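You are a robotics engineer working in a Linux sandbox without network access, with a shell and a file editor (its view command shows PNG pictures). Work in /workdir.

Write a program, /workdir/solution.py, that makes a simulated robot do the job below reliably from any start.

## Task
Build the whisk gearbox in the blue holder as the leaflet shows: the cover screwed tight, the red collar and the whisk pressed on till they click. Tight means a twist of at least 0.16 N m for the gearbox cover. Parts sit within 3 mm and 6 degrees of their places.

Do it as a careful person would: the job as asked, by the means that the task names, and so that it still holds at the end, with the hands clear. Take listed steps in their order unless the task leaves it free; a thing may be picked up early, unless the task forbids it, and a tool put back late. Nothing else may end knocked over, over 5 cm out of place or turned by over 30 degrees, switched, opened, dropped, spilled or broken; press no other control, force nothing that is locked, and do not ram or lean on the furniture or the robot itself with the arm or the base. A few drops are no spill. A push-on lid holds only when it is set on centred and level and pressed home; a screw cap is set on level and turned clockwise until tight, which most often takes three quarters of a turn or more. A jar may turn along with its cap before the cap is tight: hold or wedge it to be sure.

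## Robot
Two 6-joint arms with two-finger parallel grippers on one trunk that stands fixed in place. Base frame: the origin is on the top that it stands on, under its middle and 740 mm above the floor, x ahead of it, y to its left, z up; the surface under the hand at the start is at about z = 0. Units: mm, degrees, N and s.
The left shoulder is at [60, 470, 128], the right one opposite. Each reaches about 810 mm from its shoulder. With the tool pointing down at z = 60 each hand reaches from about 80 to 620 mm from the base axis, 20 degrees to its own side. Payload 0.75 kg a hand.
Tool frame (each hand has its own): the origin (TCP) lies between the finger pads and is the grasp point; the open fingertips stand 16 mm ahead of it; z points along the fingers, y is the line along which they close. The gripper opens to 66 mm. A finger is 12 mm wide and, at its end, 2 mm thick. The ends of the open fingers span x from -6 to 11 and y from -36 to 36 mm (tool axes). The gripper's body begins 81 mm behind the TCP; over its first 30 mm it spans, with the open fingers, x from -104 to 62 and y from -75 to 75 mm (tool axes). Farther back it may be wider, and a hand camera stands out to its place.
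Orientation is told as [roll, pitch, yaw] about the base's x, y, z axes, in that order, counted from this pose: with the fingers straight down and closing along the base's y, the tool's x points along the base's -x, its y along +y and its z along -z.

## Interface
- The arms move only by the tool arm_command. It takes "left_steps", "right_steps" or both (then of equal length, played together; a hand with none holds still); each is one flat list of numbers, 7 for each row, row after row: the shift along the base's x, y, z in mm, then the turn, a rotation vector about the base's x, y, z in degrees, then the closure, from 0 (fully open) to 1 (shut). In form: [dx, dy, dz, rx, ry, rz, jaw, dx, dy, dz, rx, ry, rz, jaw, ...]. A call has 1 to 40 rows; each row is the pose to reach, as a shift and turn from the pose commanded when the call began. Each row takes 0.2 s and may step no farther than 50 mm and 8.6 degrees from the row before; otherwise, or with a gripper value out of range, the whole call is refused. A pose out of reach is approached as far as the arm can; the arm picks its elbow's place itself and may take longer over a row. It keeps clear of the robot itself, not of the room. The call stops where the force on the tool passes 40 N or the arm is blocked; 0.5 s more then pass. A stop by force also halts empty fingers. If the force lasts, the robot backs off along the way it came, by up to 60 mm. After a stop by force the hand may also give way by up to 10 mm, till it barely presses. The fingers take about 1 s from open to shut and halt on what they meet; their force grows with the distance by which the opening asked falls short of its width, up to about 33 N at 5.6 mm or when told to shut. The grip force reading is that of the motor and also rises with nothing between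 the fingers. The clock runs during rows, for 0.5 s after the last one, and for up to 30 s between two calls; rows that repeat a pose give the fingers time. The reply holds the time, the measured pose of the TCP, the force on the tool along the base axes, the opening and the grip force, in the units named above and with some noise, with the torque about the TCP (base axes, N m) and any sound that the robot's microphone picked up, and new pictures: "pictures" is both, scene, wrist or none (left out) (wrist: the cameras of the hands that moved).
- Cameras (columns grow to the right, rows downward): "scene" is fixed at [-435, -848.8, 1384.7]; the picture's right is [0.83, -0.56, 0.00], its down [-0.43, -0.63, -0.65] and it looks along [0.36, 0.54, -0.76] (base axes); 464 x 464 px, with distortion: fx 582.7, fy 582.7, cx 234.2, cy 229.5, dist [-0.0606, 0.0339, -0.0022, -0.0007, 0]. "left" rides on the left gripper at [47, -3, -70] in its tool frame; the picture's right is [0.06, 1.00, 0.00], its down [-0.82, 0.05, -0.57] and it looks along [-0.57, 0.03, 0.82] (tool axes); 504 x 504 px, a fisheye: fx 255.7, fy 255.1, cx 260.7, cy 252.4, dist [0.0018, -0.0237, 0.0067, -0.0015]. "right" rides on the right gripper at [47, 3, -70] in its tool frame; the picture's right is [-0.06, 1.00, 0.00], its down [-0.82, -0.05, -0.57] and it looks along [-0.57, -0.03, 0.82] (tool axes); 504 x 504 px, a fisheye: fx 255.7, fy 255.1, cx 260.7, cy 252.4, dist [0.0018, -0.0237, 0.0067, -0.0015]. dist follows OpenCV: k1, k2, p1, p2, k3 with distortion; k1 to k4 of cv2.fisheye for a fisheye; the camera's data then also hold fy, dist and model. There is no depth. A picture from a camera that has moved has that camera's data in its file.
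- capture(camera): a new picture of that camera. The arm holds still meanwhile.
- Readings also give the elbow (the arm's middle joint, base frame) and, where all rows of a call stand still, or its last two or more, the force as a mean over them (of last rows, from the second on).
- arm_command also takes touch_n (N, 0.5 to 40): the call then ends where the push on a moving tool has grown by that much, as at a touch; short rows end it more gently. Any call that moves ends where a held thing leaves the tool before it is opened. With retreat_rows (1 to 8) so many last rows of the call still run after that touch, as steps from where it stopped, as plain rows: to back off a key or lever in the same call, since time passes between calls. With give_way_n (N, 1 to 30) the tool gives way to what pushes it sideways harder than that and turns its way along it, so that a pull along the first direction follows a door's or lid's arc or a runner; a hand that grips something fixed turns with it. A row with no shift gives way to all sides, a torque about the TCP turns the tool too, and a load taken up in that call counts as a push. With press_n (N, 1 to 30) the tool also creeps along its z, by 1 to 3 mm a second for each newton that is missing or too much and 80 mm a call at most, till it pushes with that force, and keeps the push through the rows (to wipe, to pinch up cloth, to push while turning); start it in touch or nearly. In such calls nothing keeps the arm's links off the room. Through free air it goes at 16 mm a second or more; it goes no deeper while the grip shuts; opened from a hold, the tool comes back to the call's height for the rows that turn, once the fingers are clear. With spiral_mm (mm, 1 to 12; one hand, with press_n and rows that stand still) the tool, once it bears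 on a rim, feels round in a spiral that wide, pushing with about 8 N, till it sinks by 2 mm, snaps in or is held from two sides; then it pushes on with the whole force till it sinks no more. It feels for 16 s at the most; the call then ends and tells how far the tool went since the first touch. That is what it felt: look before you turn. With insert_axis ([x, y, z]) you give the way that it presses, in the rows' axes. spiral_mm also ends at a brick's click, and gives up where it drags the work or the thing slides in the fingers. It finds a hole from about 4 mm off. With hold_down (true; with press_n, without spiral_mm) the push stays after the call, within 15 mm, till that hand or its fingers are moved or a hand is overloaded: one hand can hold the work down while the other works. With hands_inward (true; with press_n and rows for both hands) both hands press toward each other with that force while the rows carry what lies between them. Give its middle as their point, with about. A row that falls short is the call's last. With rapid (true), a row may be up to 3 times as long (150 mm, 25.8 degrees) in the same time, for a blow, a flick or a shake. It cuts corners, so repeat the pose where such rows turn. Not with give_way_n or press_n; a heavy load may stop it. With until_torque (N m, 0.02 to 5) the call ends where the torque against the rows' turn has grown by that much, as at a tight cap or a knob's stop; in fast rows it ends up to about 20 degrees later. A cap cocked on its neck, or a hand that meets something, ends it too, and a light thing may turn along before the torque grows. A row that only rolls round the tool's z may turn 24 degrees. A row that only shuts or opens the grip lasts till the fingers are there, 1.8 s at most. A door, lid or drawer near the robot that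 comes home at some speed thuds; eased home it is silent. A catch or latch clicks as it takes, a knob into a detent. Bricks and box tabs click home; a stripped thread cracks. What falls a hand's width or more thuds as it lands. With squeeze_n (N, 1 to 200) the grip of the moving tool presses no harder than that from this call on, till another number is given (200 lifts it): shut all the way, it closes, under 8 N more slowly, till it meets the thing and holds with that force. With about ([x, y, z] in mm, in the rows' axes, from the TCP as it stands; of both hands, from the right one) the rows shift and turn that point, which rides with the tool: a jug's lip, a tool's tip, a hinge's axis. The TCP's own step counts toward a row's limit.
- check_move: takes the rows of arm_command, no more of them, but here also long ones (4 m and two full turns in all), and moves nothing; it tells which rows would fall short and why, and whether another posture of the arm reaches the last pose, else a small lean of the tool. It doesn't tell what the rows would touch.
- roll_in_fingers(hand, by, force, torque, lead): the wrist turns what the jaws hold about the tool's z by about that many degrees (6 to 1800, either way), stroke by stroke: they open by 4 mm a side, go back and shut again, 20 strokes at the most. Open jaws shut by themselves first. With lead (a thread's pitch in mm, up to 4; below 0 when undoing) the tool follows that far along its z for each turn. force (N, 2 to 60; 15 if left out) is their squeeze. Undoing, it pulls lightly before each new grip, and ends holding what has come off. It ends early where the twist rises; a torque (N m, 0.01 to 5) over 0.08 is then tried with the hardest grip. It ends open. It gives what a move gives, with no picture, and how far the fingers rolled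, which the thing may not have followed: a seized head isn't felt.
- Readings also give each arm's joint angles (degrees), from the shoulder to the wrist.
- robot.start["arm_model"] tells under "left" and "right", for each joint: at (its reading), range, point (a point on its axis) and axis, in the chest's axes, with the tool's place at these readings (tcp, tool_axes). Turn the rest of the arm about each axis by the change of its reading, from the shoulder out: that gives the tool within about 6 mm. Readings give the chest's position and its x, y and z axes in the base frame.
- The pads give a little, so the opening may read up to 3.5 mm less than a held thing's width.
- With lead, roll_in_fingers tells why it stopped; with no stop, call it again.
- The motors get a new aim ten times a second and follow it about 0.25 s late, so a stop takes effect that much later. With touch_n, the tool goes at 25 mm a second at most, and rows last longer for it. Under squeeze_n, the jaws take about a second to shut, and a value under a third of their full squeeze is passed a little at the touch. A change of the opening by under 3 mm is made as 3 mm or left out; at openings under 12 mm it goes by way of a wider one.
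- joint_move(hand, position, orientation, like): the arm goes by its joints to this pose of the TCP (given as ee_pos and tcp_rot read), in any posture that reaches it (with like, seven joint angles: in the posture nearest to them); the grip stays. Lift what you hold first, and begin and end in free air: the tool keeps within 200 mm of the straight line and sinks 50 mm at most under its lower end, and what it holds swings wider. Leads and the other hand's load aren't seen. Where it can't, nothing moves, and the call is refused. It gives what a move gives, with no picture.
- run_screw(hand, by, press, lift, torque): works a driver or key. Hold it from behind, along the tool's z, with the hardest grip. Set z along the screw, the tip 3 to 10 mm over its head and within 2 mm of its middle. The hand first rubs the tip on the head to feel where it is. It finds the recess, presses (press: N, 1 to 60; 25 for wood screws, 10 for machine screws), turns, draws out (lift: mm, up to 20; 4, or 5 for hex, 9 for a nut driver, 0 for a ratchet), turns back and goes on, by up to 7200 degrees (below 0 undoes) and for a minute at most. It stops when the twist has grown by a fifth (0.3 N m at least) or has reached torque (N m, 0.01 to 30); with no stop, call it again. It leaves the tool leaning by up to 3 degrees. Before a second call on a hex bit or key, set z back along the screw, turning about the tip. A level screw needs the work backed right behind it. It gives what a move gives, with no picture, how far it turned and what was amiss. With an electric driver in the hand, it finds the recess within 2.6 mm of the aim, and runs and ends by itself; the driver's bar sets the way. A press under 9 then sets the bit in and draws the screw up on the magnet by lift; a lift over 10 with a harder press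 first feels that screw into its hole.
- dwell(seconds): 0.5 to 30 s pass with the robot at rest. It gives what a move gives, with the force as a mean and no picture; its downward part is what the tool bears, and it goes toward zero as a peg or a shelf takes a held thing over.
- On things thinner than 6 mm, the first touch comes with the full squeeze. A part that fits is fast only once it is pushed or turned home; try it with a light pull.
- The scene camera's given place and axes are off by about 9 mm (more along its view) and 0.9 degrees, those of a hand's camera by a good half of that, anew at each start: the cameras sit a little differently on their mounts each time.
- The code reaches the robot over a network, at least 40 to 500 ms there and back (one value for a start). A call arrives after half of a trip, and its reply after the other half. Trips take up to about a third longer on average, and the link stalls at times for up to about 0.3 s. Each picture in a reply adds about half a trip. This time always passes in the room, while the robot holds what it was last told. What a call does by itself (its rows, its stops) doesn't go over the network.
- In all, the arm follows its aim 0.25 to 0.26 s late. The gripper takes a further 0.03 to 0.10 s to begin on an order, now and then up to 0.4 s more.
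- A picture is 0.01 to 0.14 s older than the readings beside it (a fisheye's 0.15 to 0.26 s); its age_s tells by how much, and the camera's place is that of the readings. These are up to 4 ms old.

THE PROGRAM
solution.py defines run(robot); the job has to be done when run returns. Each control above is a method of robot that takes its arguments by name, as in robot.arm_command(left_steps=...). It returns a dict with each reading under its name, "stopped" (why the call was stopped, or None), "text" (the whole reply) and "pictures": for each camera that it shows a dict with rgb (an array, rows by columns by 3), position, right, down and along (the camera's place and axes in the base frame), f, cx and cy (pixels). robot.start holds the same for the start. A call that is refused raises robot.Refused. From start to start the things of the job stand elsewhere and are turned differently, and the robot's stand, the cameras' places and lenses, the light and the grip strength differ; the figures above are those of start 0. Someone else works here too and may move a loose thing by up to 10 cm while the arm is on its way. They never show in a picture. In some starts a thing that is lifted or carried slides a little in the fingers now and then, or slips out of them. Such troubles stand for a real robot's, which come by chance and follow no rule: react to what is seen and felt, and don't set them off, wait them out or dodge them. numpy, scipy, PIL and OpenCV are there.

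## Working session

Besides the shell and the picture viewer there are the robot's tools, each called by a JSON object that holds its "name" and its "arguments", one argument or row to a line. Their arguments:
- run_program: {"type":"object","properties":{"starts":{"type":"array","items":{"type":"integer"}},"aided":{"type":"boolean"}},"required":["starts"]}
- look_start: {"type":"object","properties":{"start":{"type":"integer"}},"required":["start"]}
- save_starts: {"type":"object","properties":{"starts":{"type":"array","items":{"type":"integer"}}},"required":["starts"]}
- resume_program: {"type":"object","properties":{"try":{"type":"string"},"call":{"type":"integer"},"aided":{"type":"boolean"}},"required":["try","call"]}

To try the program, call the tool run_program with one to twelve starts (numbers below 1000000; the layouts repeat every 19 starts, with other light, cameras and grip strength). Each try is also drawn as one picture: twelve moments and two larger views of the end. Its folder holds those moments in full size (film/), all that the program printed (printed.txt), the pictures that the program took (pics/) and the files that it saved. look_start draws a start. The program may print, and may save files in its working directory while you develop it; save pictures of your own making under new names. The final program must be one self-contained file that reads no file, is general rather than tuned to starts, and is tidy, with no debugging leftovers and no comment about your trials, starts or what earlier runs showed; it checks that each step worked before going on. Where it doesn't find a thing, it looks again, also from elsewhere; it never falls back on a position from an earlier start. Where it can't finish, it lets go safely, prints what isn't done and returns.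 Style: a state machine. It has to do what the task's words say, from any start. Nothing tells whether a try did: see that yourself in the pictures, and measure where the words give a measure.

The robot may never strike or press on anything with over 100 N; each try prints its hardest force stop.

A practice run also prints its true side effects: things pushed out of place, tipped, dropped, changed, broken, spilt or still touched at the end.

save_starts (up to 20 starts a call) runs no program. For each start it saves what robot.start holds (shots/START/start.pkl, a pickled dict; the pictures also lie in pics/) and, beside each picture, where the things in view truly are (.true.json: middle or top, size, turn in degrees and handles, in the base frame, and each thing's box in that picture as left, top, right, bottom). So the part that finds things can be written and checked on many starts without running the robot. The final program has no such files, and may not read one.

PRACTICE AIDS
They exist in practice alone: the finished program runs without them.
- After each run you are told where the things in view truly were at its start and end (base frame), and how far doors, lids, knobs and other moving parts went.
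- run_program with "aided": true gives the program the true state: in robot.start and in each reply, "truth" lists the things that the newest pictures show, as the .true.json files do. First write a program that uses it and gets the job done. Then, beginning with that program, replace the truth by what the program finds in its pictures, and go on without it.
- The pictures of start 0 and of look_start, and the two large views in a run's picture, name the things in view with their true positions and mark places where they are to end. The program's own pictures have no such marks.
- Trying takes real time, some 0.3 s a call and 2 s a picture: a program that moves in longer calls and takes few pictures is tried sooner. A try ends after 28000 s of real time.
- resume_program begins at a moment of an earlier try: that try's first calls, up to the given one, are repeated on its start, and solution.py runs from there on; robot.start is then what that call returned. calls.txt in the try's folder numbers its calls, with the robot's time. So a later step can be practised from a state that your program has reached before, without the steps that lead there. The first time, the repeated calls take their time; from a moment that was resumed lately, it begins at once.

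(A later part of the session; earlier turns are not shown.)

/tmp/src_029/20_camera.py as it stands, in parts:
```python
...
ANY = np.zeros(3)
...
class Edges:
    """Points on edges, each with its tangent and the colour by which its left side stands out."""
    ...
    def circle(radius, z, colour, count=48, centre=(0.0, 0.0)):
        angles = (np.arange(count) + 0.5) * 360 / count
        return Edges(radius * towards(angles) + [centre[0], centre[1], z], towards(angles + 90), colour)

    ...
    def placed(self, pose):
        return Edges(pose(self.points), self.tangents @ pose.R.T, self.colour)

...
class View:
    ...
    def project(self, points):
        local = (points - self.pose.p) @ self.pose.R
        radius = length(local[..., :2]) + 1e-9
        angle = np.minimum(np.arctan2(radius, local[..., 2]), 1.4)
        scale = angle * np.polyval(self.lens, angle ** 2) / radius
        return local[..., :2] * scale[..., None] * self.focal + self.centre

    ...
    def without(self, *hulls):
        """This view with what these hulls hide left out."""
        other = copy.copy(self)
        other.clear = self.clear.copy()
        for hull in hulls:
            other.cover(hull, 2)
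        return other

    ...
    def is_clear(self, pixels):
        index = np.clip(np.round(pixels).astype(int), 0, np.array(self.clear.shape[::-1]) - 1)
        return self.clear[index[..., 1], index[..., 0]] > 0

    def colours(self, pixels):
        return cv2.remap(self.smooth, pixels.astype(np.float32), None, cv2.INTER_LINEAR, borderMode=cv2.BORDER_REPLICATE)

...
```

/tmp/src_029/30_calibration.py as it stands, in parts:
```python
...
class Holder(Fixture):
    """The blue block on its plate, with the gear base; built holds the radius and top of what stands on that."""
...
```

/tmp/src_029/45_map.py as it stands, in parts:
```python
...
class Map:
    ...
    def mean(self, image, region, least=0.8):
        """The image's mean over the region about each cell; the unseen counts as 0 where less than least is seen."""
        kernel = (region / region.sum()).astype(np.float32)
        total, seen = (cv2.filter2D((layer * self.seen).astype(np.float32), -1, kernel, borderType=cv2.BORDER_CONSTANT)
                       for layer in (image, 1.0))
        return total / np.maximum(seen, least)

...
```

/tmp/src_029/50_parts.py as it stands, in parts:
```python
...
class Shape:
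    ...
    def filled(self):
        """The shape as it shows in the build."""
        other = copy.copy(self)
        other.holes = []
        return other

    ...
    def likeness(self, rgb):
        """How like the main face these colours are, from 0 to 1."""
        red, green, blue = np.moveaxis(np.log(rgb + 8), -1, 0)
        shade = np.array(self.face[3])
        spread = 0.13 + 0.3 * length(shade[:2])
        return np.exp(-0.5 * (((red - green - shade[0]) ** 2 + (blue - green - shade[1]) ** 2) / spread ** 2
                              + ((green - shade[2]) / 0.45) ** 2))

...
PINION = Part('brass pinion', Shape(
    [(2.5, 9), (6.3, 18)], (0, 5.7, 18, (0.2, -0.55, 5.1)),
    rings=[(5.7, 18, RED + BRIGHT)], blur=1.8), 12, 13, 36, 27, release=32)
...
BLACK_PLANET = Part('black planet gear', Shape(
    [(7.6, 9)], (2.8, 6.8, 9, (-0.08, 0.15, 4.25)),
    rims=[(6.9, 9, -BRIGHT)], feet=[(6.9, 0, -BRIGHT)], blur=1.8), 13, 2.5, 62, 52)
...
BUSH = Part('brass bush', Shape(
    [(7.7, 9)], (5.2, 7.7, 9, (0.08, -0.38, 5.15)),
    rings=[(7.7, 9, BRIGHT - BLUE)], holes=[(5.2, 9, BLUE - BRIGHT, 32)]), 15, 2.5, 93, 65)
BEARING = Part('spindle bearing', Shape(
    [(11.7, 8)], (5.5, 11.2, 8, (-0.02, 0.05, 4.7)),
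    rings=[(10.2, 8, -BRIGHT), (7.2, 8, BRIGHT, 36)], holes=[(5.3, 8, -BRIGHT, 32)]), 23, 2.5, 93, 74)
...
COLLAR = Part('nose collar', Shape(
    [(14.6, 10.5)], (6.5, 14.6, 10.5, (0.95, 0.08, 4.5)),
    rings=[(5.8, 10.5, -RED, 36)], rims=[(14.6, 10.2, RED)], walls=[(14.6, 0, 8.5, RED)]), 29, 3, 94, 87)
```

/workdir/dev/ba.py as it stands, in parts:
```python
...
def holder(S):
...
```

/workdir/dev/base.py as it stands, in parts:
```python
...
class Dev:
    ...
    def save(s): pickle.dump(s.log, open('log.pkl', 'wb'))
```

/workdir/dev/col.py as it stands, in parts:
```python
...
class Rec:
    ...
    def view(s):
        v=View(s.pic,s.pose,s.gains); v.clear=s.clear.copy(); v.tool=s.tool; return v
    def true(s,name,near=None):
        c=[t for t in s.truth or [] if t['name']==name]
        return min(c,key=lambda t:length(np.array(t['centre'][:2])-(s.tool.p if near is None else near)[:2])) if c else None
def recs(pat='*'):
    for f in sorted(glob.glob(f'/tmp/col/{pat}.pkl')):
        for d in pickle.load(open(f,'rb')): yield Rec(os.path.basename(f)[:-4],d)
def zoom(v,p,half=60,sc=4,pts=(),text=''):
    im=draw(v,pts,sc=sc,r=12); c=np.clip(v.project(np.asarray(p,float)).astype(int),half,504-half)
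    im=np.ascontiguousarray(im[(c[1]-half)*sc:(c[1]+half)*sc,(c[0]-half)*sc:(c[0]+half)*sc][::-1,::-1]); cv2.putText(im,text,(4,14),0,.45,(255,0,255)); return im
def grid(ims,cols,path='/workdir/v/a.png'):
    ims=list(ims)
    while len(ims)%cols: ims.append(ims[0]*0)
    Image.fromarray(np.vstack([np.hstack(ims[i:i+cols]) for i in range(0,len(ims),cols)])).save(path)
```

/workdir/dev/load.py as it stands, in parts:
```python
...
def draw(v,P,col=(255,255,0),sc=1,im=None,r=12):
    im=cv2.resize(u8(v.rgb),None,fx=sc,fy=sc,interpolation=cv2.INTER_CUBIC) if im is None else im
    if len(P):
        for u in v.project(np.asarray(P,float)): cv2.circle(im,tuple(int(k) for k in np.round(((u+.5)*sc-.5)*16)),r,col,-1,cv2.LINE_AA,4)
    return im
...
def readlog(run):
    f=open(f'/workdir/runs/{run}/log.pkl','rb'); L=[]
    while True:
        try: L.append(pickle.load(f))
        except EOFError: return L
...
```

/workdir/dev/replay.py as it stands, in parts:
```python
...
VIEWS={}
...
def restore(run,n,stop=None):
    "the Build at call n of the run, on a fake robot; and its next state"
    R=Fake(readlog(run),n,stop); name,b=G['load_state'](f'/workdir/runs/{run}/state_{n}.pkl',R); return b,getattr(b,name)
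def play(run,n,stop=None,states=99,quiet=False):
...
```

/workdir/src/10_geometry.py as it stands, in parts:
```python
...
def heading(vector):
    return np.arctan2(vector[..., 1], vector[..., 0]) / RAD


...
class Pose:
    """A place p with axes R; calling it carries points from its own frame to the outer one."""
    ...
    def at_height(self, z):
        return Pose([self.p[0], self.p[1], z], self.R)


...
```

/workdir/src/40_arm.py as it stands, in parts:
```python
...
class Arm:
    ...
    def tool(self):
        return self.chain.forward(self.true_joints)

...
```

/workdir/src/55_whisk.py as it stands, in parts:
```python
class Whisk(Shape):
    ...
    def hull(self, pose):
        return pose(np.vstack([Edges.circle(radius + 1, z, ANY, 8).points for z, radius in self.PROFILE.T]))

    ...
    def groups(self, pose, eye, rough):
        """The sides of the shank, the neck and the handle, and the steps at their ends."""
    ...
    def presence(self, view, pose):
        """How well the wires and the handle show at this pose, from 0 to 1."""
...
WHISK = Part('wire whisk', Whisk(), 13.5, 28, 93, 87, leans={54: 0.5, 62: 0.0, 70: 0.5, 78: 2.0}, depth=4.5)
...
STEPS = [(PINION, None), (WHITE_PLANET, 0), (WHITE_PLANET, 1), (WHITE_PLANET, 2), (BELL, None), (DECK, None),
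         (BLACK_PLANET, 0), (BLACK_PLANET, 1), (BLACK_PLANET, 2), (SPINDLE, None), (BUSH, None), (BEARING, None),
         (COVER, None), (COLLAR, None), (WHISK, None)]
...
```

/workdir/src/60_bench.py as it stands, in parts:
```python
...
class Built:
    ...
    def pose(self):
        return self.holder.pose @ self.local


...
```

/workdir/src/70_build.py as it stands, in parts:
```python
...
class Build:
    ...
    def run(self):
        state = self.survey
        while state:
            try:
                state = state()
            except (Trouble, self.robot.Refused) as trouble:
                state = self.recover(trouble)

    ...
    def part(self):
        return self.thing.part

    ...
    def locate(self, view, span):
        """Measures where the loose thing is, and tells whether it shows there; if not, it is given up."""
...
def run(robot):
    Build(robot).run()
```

```bash
cd /workdir; cat > /tmp/a.py <<'E'
import sys; sys.path.insert(0,'/workdir/dev')
from replay import *
from PIL import Image
b,_=restore('031_start2',310)
print([(f.name,f.known,f.pose.p,heading(f.pose.R[:,0])) for f in b.bench.boxes]); print(b.thing.pose.p,b.thing.pose.R[:,2])
b=play('031_start2',306,311)
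ims=[]
for k,v in VIEWS.items():
    pts=np.vstack([f.rim.placed(f.pose).points for f in b.bench.boxes if f.known]+[WHISK.shape.hull(b.thing.pose)])
    ims.append(draw(v,pts,sc=2,r=20))
Image.fromarray(np.hstack(ims)).save('/workdir/v/a.png')
L=readlog('031_start2'); print([t for t in L[310][2]['truth'] if 'block' in t['name'] or 'tray' in t['name']])
E
python /tmp/a.py
```

```text
[('whisk block', True, array([397.1,   1.3,   0. ]), np.float64(-5.470525223713407)), ('blue tray', True, array([271.9, 258.9,   0. ]), np.float64(-1.975073635105027)), ('white tray', True, array([ 309.2, -258.2,    0. ]), np.float64(5.338518646248032))]
[358.1 -31.4   2.6] [0.  1.  0.2]
 310 t 771.4 approach   wire whisk   r op 31.0 F[1.5 2.3 3.5] at[358.1 -31.4   2.6] lean4 fit0.55 presence0.58 TRUE[358, 39, 15] z-17 tilt81 yaw-91 
[{'name': 'whisk block', 'centre': [397.0, 2.0, 9.0], 'size': [140.0, 44.0, 18.0], 'yaw': -96.0, 'tilt': 0, 'foot_top_z': [0.0, 18.0]}]
```

View /workdir/v/a.png

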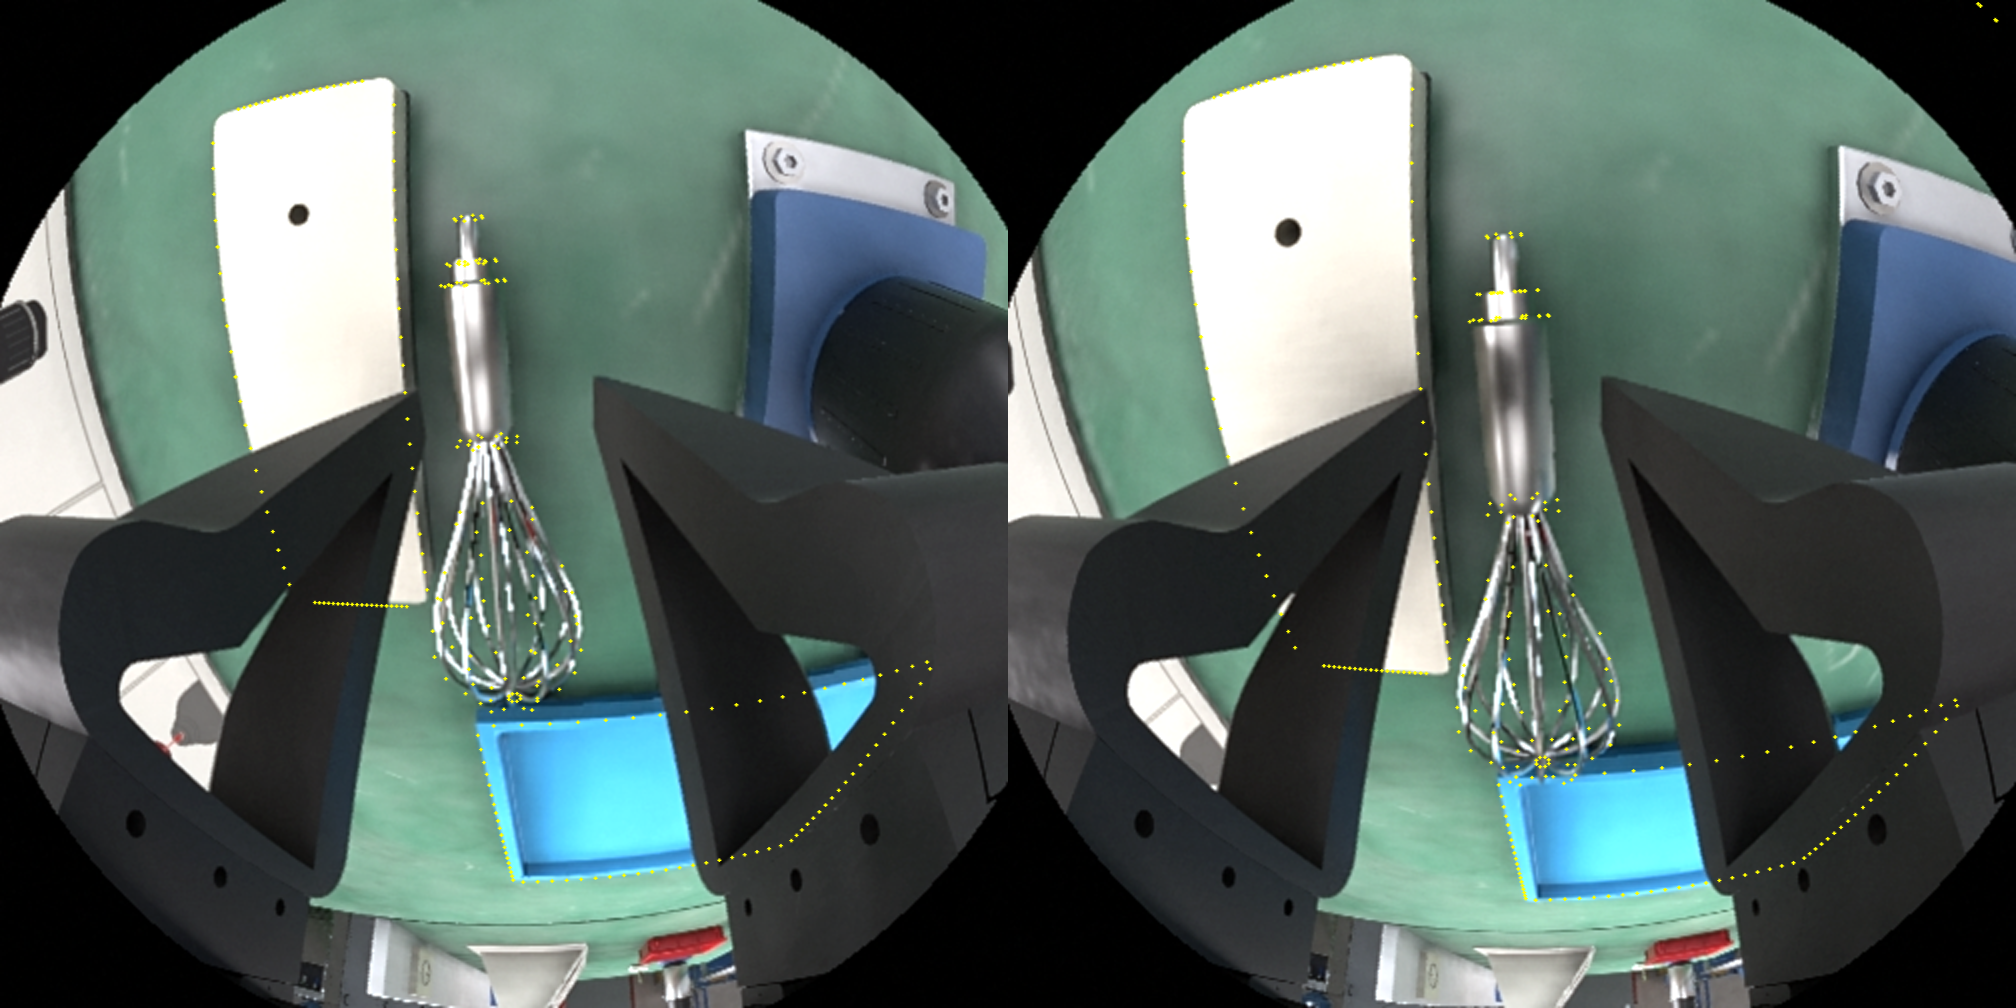

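```bash
cd /workdir; cat > /tmp/a.py <<'E'
import sys; sys.path.insert(0,'/workdir/dev')
from col import *
ims=[]
for r in recs('031_start[23]'):
    if r.part is WHISK and r.state in('aim','land') and r.held:
        v=r.view(); nominal=r.holder.at_height(86); w=v.tool@r.held
        vv=v.without(WHISK.shape.hull(w))
        pose,fit=COLLAR.shape.locate(vv,nominal,(2.5,2.5,1)); t=r.true('wire whisk')
        print(r.run[4:],r.n,r.state,'collar',(pose.p-nominal.p),round(fit,2),'tip',w.p-nominal.p*[1,1,0],t['centre'],t['foot_top_z'],'eye',(v.pose.p-nominal.p*[1,1,0]).round(),{k:(round(float(x[0]),2),x[1]) for k,x in r.matched.items()})
        pts=np.vstack([nominal(Edges.circle(14.6,10.5,ANY,40).points),nominal(Edges.circle(5.8,10.5,ANY,16).points),nominal(Edges.circle(14.6,0,ANY,40).points)]+[e.points for e in WHISK.shape.groups(w,v.pose.p,True)])
        ims.append(zoom(v,nominal([0,0,22]),66,3,pts,f'{r.run[4:]} {r.n} {r.state}'))
grid(ims[:16],4)
E
python /tmp/a.py
```

```text
start2 336 aim collar [-1.45 -2.07  0.11] 0.89 tip [ -1.82  -0.25 109.68] [249.0, 11.0, 180.0] [110.0, 250.0] eye [-28. -80. 116.] {'whisk block': (1.0, 23), 'blue tray': (0.8, 44)}
start2 337 aim collar [-1.42 -2.14 -0.05] 0.83 tip [-0.62 -1.69 99.25] [251.0, 10.0, 169.0] [99.0, 239.0] eye [-27. -81. 106.] {'whisk block': (1.0, 25), 'blue tray': (0.76, 45)}
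start2 339 land collar [-1.03 -0.92  0.03] 0.82 tip [-0.41 -1.07 92.26] [251.0, 9.0, 162.0] [93.0, 232.0] eye [-26. -81.  97.] {'whisk block': (1.0, 25), 'blue tray': (0.61, 49)}
start2 340 aim collar [-1.47 -1.72  0.03] 0.83 tip [ -2.39  -2.14 109.89] [249.0, 9.0, 180.0] [110.0, 250.0] eye [-28. -82. 116.] {'whisk block': (1.0, 23), 'blue tray': (0.76, 37)}
start2 341 aim collar [-1.29 -2.02 -0.01] 0.69 tip [-0.68 -3.32 99.01] [250.0, 9.0, 169.0] [99.0, 239.0] eye [-27. -83. 106.] {'whisk block': (1.0, 25), 'blue tray': (0.73, 41)}
start2 347 land collar [-1.15 -1.61  0.13] 0.84 tip [-1.3  -1.55 92.41] [250.0, 9.0, 162.0] [93.0, 232.0] eye [-27. -81.  97.] {'whisk block': (1.0, 25), 'blue tray': (0.6, 48)}
start2 348 aim collar [-1.16 -2.01  0.31] 0.89 tip [ -1.75  -3.99 110.88] [249.0, 8.0, 181.0] [111.0, 251.0] eye [-27. -84. 117.] {'whisk block': (1.0, 23), 'blue tray': (0.78, 37)}
start2 349 aim collar [-1.24 -1.96 -0.04] 0.8 tip [-0.01 -1.04 97.82] [251.0, 11.0, 168.0] [97.0, 238.0] eye [-26. -81. 105.] {'whisk block': (1.0, 25), 'blue tray': (0.74, 47)}
start2 356 land collar [-1.19 -2.35  0.39] 0.89 tip [-0.27  0.94 89.5 ] [250.0, 12.0, 159.0] [89.0, 229.0] eye [-26. -79.  95.] {'whisk block': (1.0, 25)}
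start3 299 aim collar [1.66 2.76 0.63] 0.84 tip [ -1.47   0.97 110.59] [248.0, 10.0, 180.0] [110.0, 250.0] eye [ 37.  70. 145.] {'white tray': (1.0, 27)}
start3 300 aim collar [1.63 2.85 0.71] 0.93 tip [  1.45   2.88 100.09] [251.0, 12.0, 170.0] [100.0, 240.0] eye [ 39.  72. 135.] {'white tray': (1.0, 25)}
start3 302 land collar [1.91 1.64 0.49] 0.84 tip [ 2.43  0.77 92.46] [252.0, 11.0, 162.0] [93.0, 232.0] eye [ 40.  71. 126.] {'white tray': (0.92, 24)}
start3 303 aim collar [1.9  2.38 0.9 ] 0.87 tip [  1.33   3.7  107.91] [250.0, 13.0, 178.0] [108.0, 247.0] eye [ 39.  74. 142.] {'white tray': (1.0, 25)}
start3 304 aim collar [1.88 2.48 0.25] 0.89 tip [ 3.45  3.6  99.06] [253.0, 13.0, 169.0] [100.0, 239.0] eye [ 41.  74. 134.] {'white tray': (1.0, 24)}
start3 306 land collar [1.79 2.2  0.26] 0.92 tip [ 2.36  2.06 92.24] [252.0, 13.0, 162.0] [92.0, 232.0] eye [ 40.  73. 125.] {'white tray': (0.92, 24)}
start3 307 aim collar [1.83 2.36 0.94] 0.89 tip [  1.77   4.1  107.97] [251.0, 14.0, 178.0] [108.0, 248.0] eye [ 40.  74. 142.] {'white tray': (1.0, 26)}
start3 308 aim collar [2.08 2.29 0.74] 0.88 tip [ 2.86  0.49 99.85] [252.0, 10.0, 170.0] [100.0, 239.0] eye [ 40.  71. 134.] {'white tray': (1.0, 24)}
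start3 312 land collar [2.09 1.57 0.49] 0.88 tip [ 1.65 -0.73 89.22] [251.0, 9.0, 159.0] [89.0, 229.0] eye [ 39.  70. 123.] {'white tray': (0.92, 26)}
```

View /workdir/v/a.png

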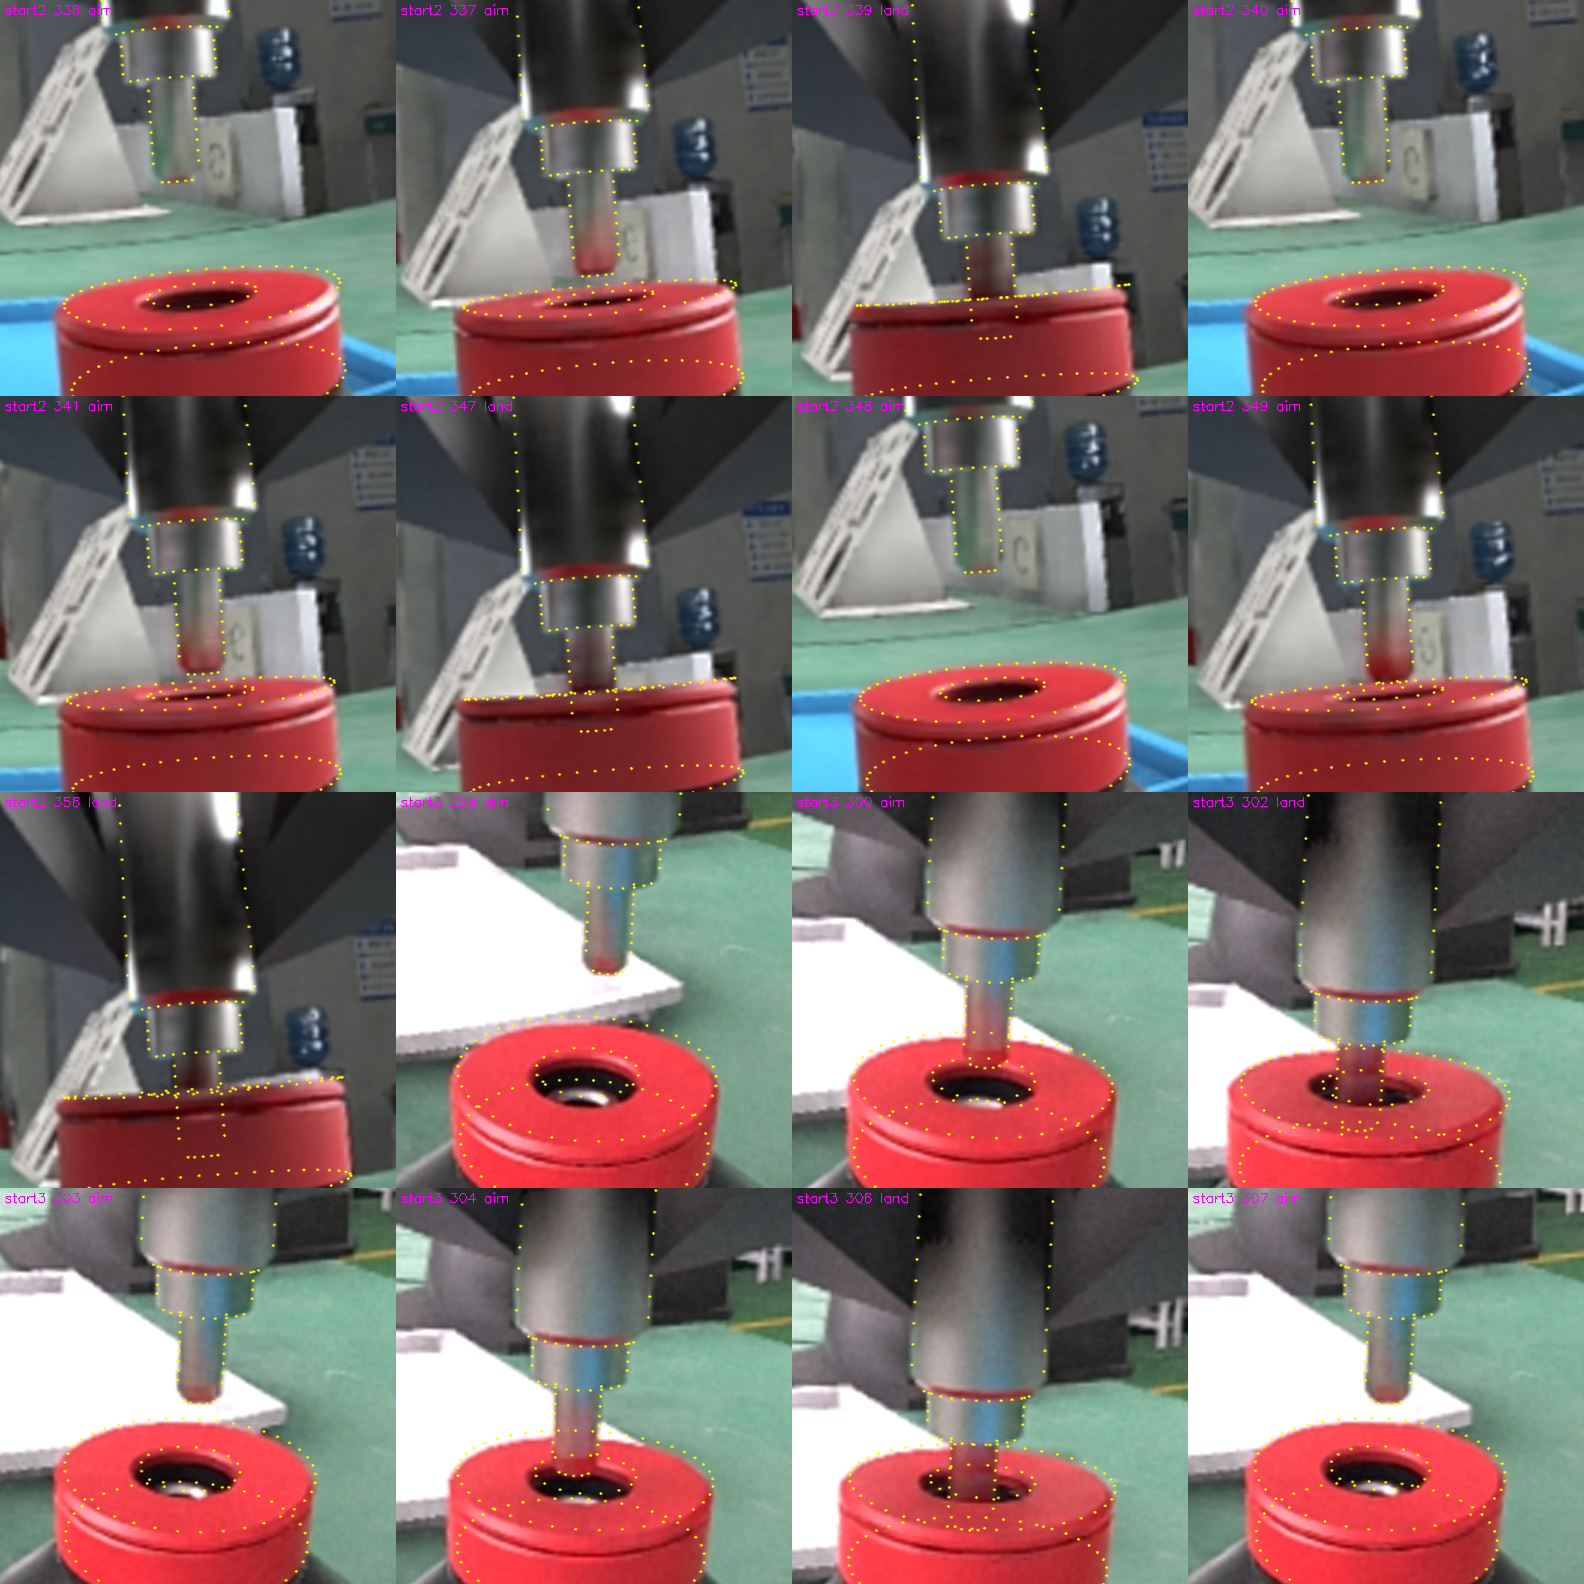

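```bash
cd /workdir; cat > /tmp/a.py <<'E'
import sys; sys.path.insert(0,'/workdir/dev')
from col import *
ims=[]
for r in recs():
    if r.state=='release' and (r.part in(BUSH,PINION,BEARING) or r.part is BLACK_PLANET and r.step==9):
        v=r.view(); pin=STEPS[r.step-1][1]; p=Pose(r.holder.p if pin is None else r.holder(Holder.PINS[pin])).at_height(r.part.seat)
        s=r.part.shape.filled(); pose,fit=s.locate(v,p,(3,3,.1))
        inner, outer, height, _ = s.face
        px=v.project(pose(Edges.circle((inner + outer) / 2, height, ANY, 24).points))
        lk=np.sort(s.likeness(v.colours(px[None])[0])*v.is_clear(px))
        ims.append(zoom(v,p([0,0,9]),44,3,np.vstack([e.points for e in s.groups(pose,v.pose.p,True)]),f'{r.run[4:]} {r.n} {s.presence(v,pose):.2f} {lk[8:].mean():.2f} {fit:.2f}'))
grid(ims,6)
E
python /tmp/a.py
```

```text
(no output)
```

View /workdir/v/a.png

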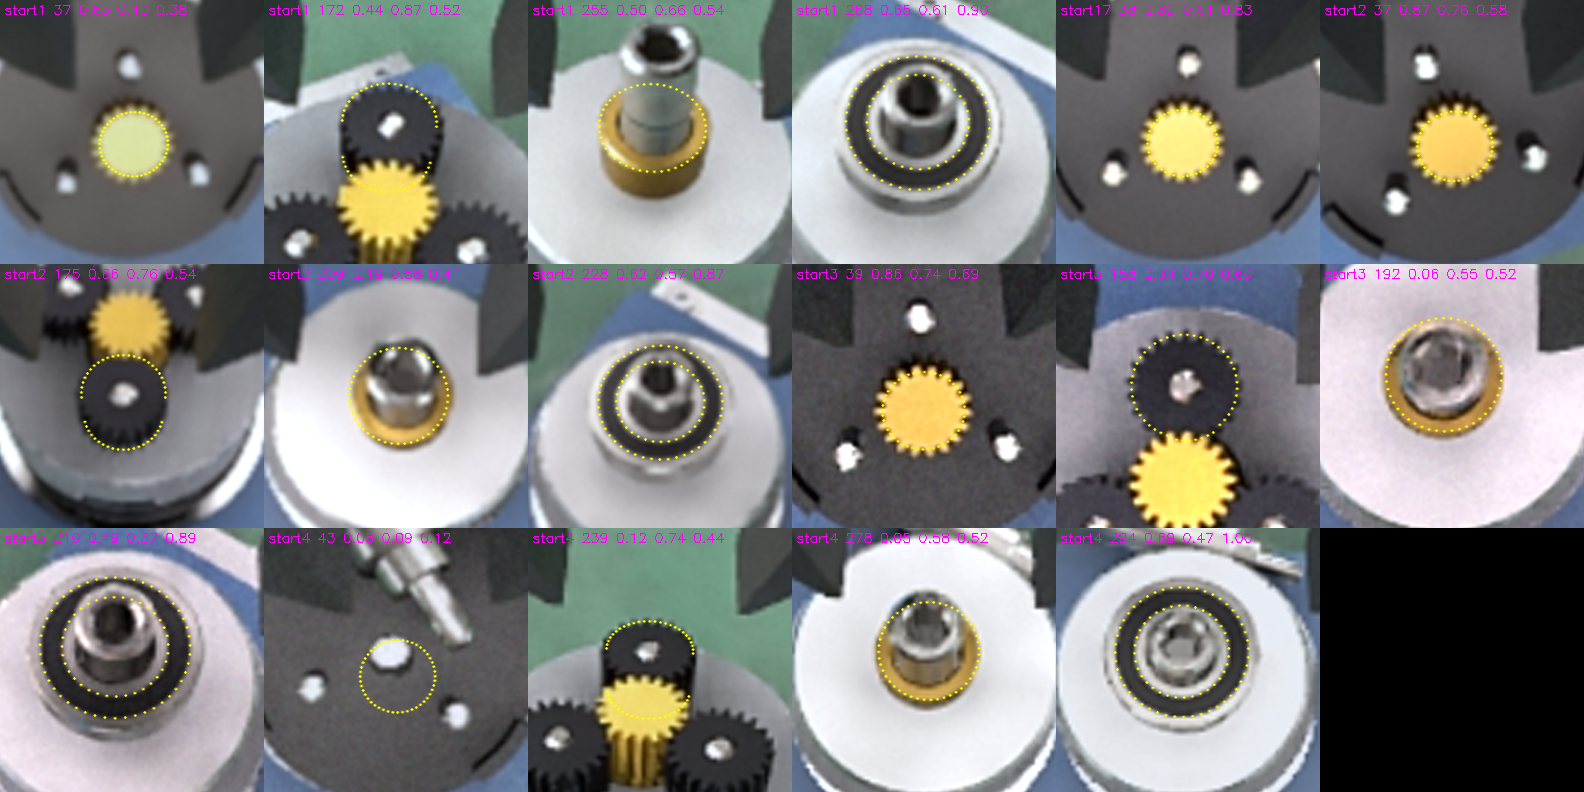

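```bash
cd /workdir; cat > /tmp/a.py <<'E'
import sys; sys.path.insert(0,'/workdir/dev')
from col import *
ims=[]
for r in recs('031_start11'):
    t=r.true('brass pinion')
    if not t: continue
    v=r.view(); p=r.thing.p if r.thing else np.array(t['centre'])
    print(r.n,r.state,t,p,r.holder.p)
    ims.append(zoom(v,p*[1,1,0]+6*Z,36,4,[],f'{r.n} {r.state}'))
grid(ims[:15],5)
E
python /tmp/a.py | cut -c1-220 | head -8; grep -n "brass pinion" runs/031_start11/out.txt | head -5 | cut -c1-200
```

```text
23 approach {'name': 'brass pinion', 'centre': [84.0, -61.0, 6.0], 'size': [12.0, 12.0, 18.0], 'yaw': -24.0, 'tilt': 90, 'foot_top_z': [-2.0, 14.0]} [103.02 -10.75   0.  ] [244.91   8.25   0.  ]
25 search {'name': 'brass pinion', 'centre': [84.0, -61.0, 6.0], 'size': [12.0, 12.0, 18.0], 'yaw': -24.0, 'tilt': 90, 'foot_top_z': [-2.0, 14.0]} [103.02 -10.75   0.  ] [244.86   8.27   0.  ]
27 approach {'name': 'brass pinion', 'centre': [84.0, -61.0, 6.0], 'size': [12.0, 12.0, 18.0], 'yaw': -24.0, 'tilt': 90, 'foot_top_z': [-2.0, 14.0]} [ 82.5  -70.42  -0.  ] [244.86   8.27   0.  ]
28 grasp {'name': 'brass pinion', 'centre': [84.0, -61.0, 6.0], 'size': [12.0, 12.0, 18.0], 'yaw': -24.0, 'tilt': 90, 'foot_top_z': [-2.0, 14.0]} [ 79.49 -67.61   0.  ] [244.86   8.27   0.  ]
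38 approach {'name': 'brass pinion', 'centre': [84.0, -61.0, 6.0], 'size': [12.0, 12.0, 18.0], 'yaw': -24.0, 'tilt': 90, 'foot_top_z': [-2.0, 14.0]} [ 82.03 -72.63   0.  ] [244.89   8.25   0.  ]
39 grasp {'name': 'brass pinion', 'centre': [84.0, -61.0, 6.0], 'size': [12.0, 12.0, 18.0], 'yaw': -24.0, 'tilt': 90, 'foot_top_z': [-2.0, 14.0]} [ 79.27 -68.76  -0.01] [244.89   8.25   0.  ]
49 approach {'name': 'brass pinion', 'centre': [82.0, -60.0, 6.0], 'size': [12.0, 12.0, 18.0], 'yaw': -24.0, 'tilt': 90, 'foot_top_z': [-1.0, 12.0]} [ 80.5  -72.35   0.  ] [244.89   8.25   0.  ]
50 grasp {'name': 'brass pinion', 'centre': [82.0, -60.0, 6.0], 'size': [12.0, 12.0, 18.0], 'yaw': -24.0, 'tilt': 90, 'foot_top_z': [-1.0, 12.0]} [ 77.58 -68.26  -0.  ] [244.89   8.25   0.  ]
3:  23 t  92.1 approach   brass pinion r op 30.1 F[0.5 0.1 3. ] at[103.  -10.7   0. ] lean37 presence0.03 TRUE[84, -61, 6] z-2 tilt90 yaw-24 
5:  27 t 112.2 approach   brass pinion r op 30.1 F[ 0.9 -0.2  3.4] at[ 79.5 -67.6   0. ] lean38 presence0.60 TRUE[84, -61, 6] z-2 tilt90 yaw-24 
6:30 TROUBLE in grasp the fingers shut to 0 mm on the brass pinion
7:  34 t 124.2 back_off   brass pinion r op  9.9 F[ 1.8  6.8 -4.8] presence0.66 TRUE[84, -61, 6] z-2 tilt90 yaw-24 
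8:  34 t 124.2 approach   brass pinion r op  9.9 F[ 1.8  6.8 -4.8] at[ 79.  -67.7  -0. ] lean38  TRUE[84, -61, 6] z-2 tilt90 yaw-24 
```

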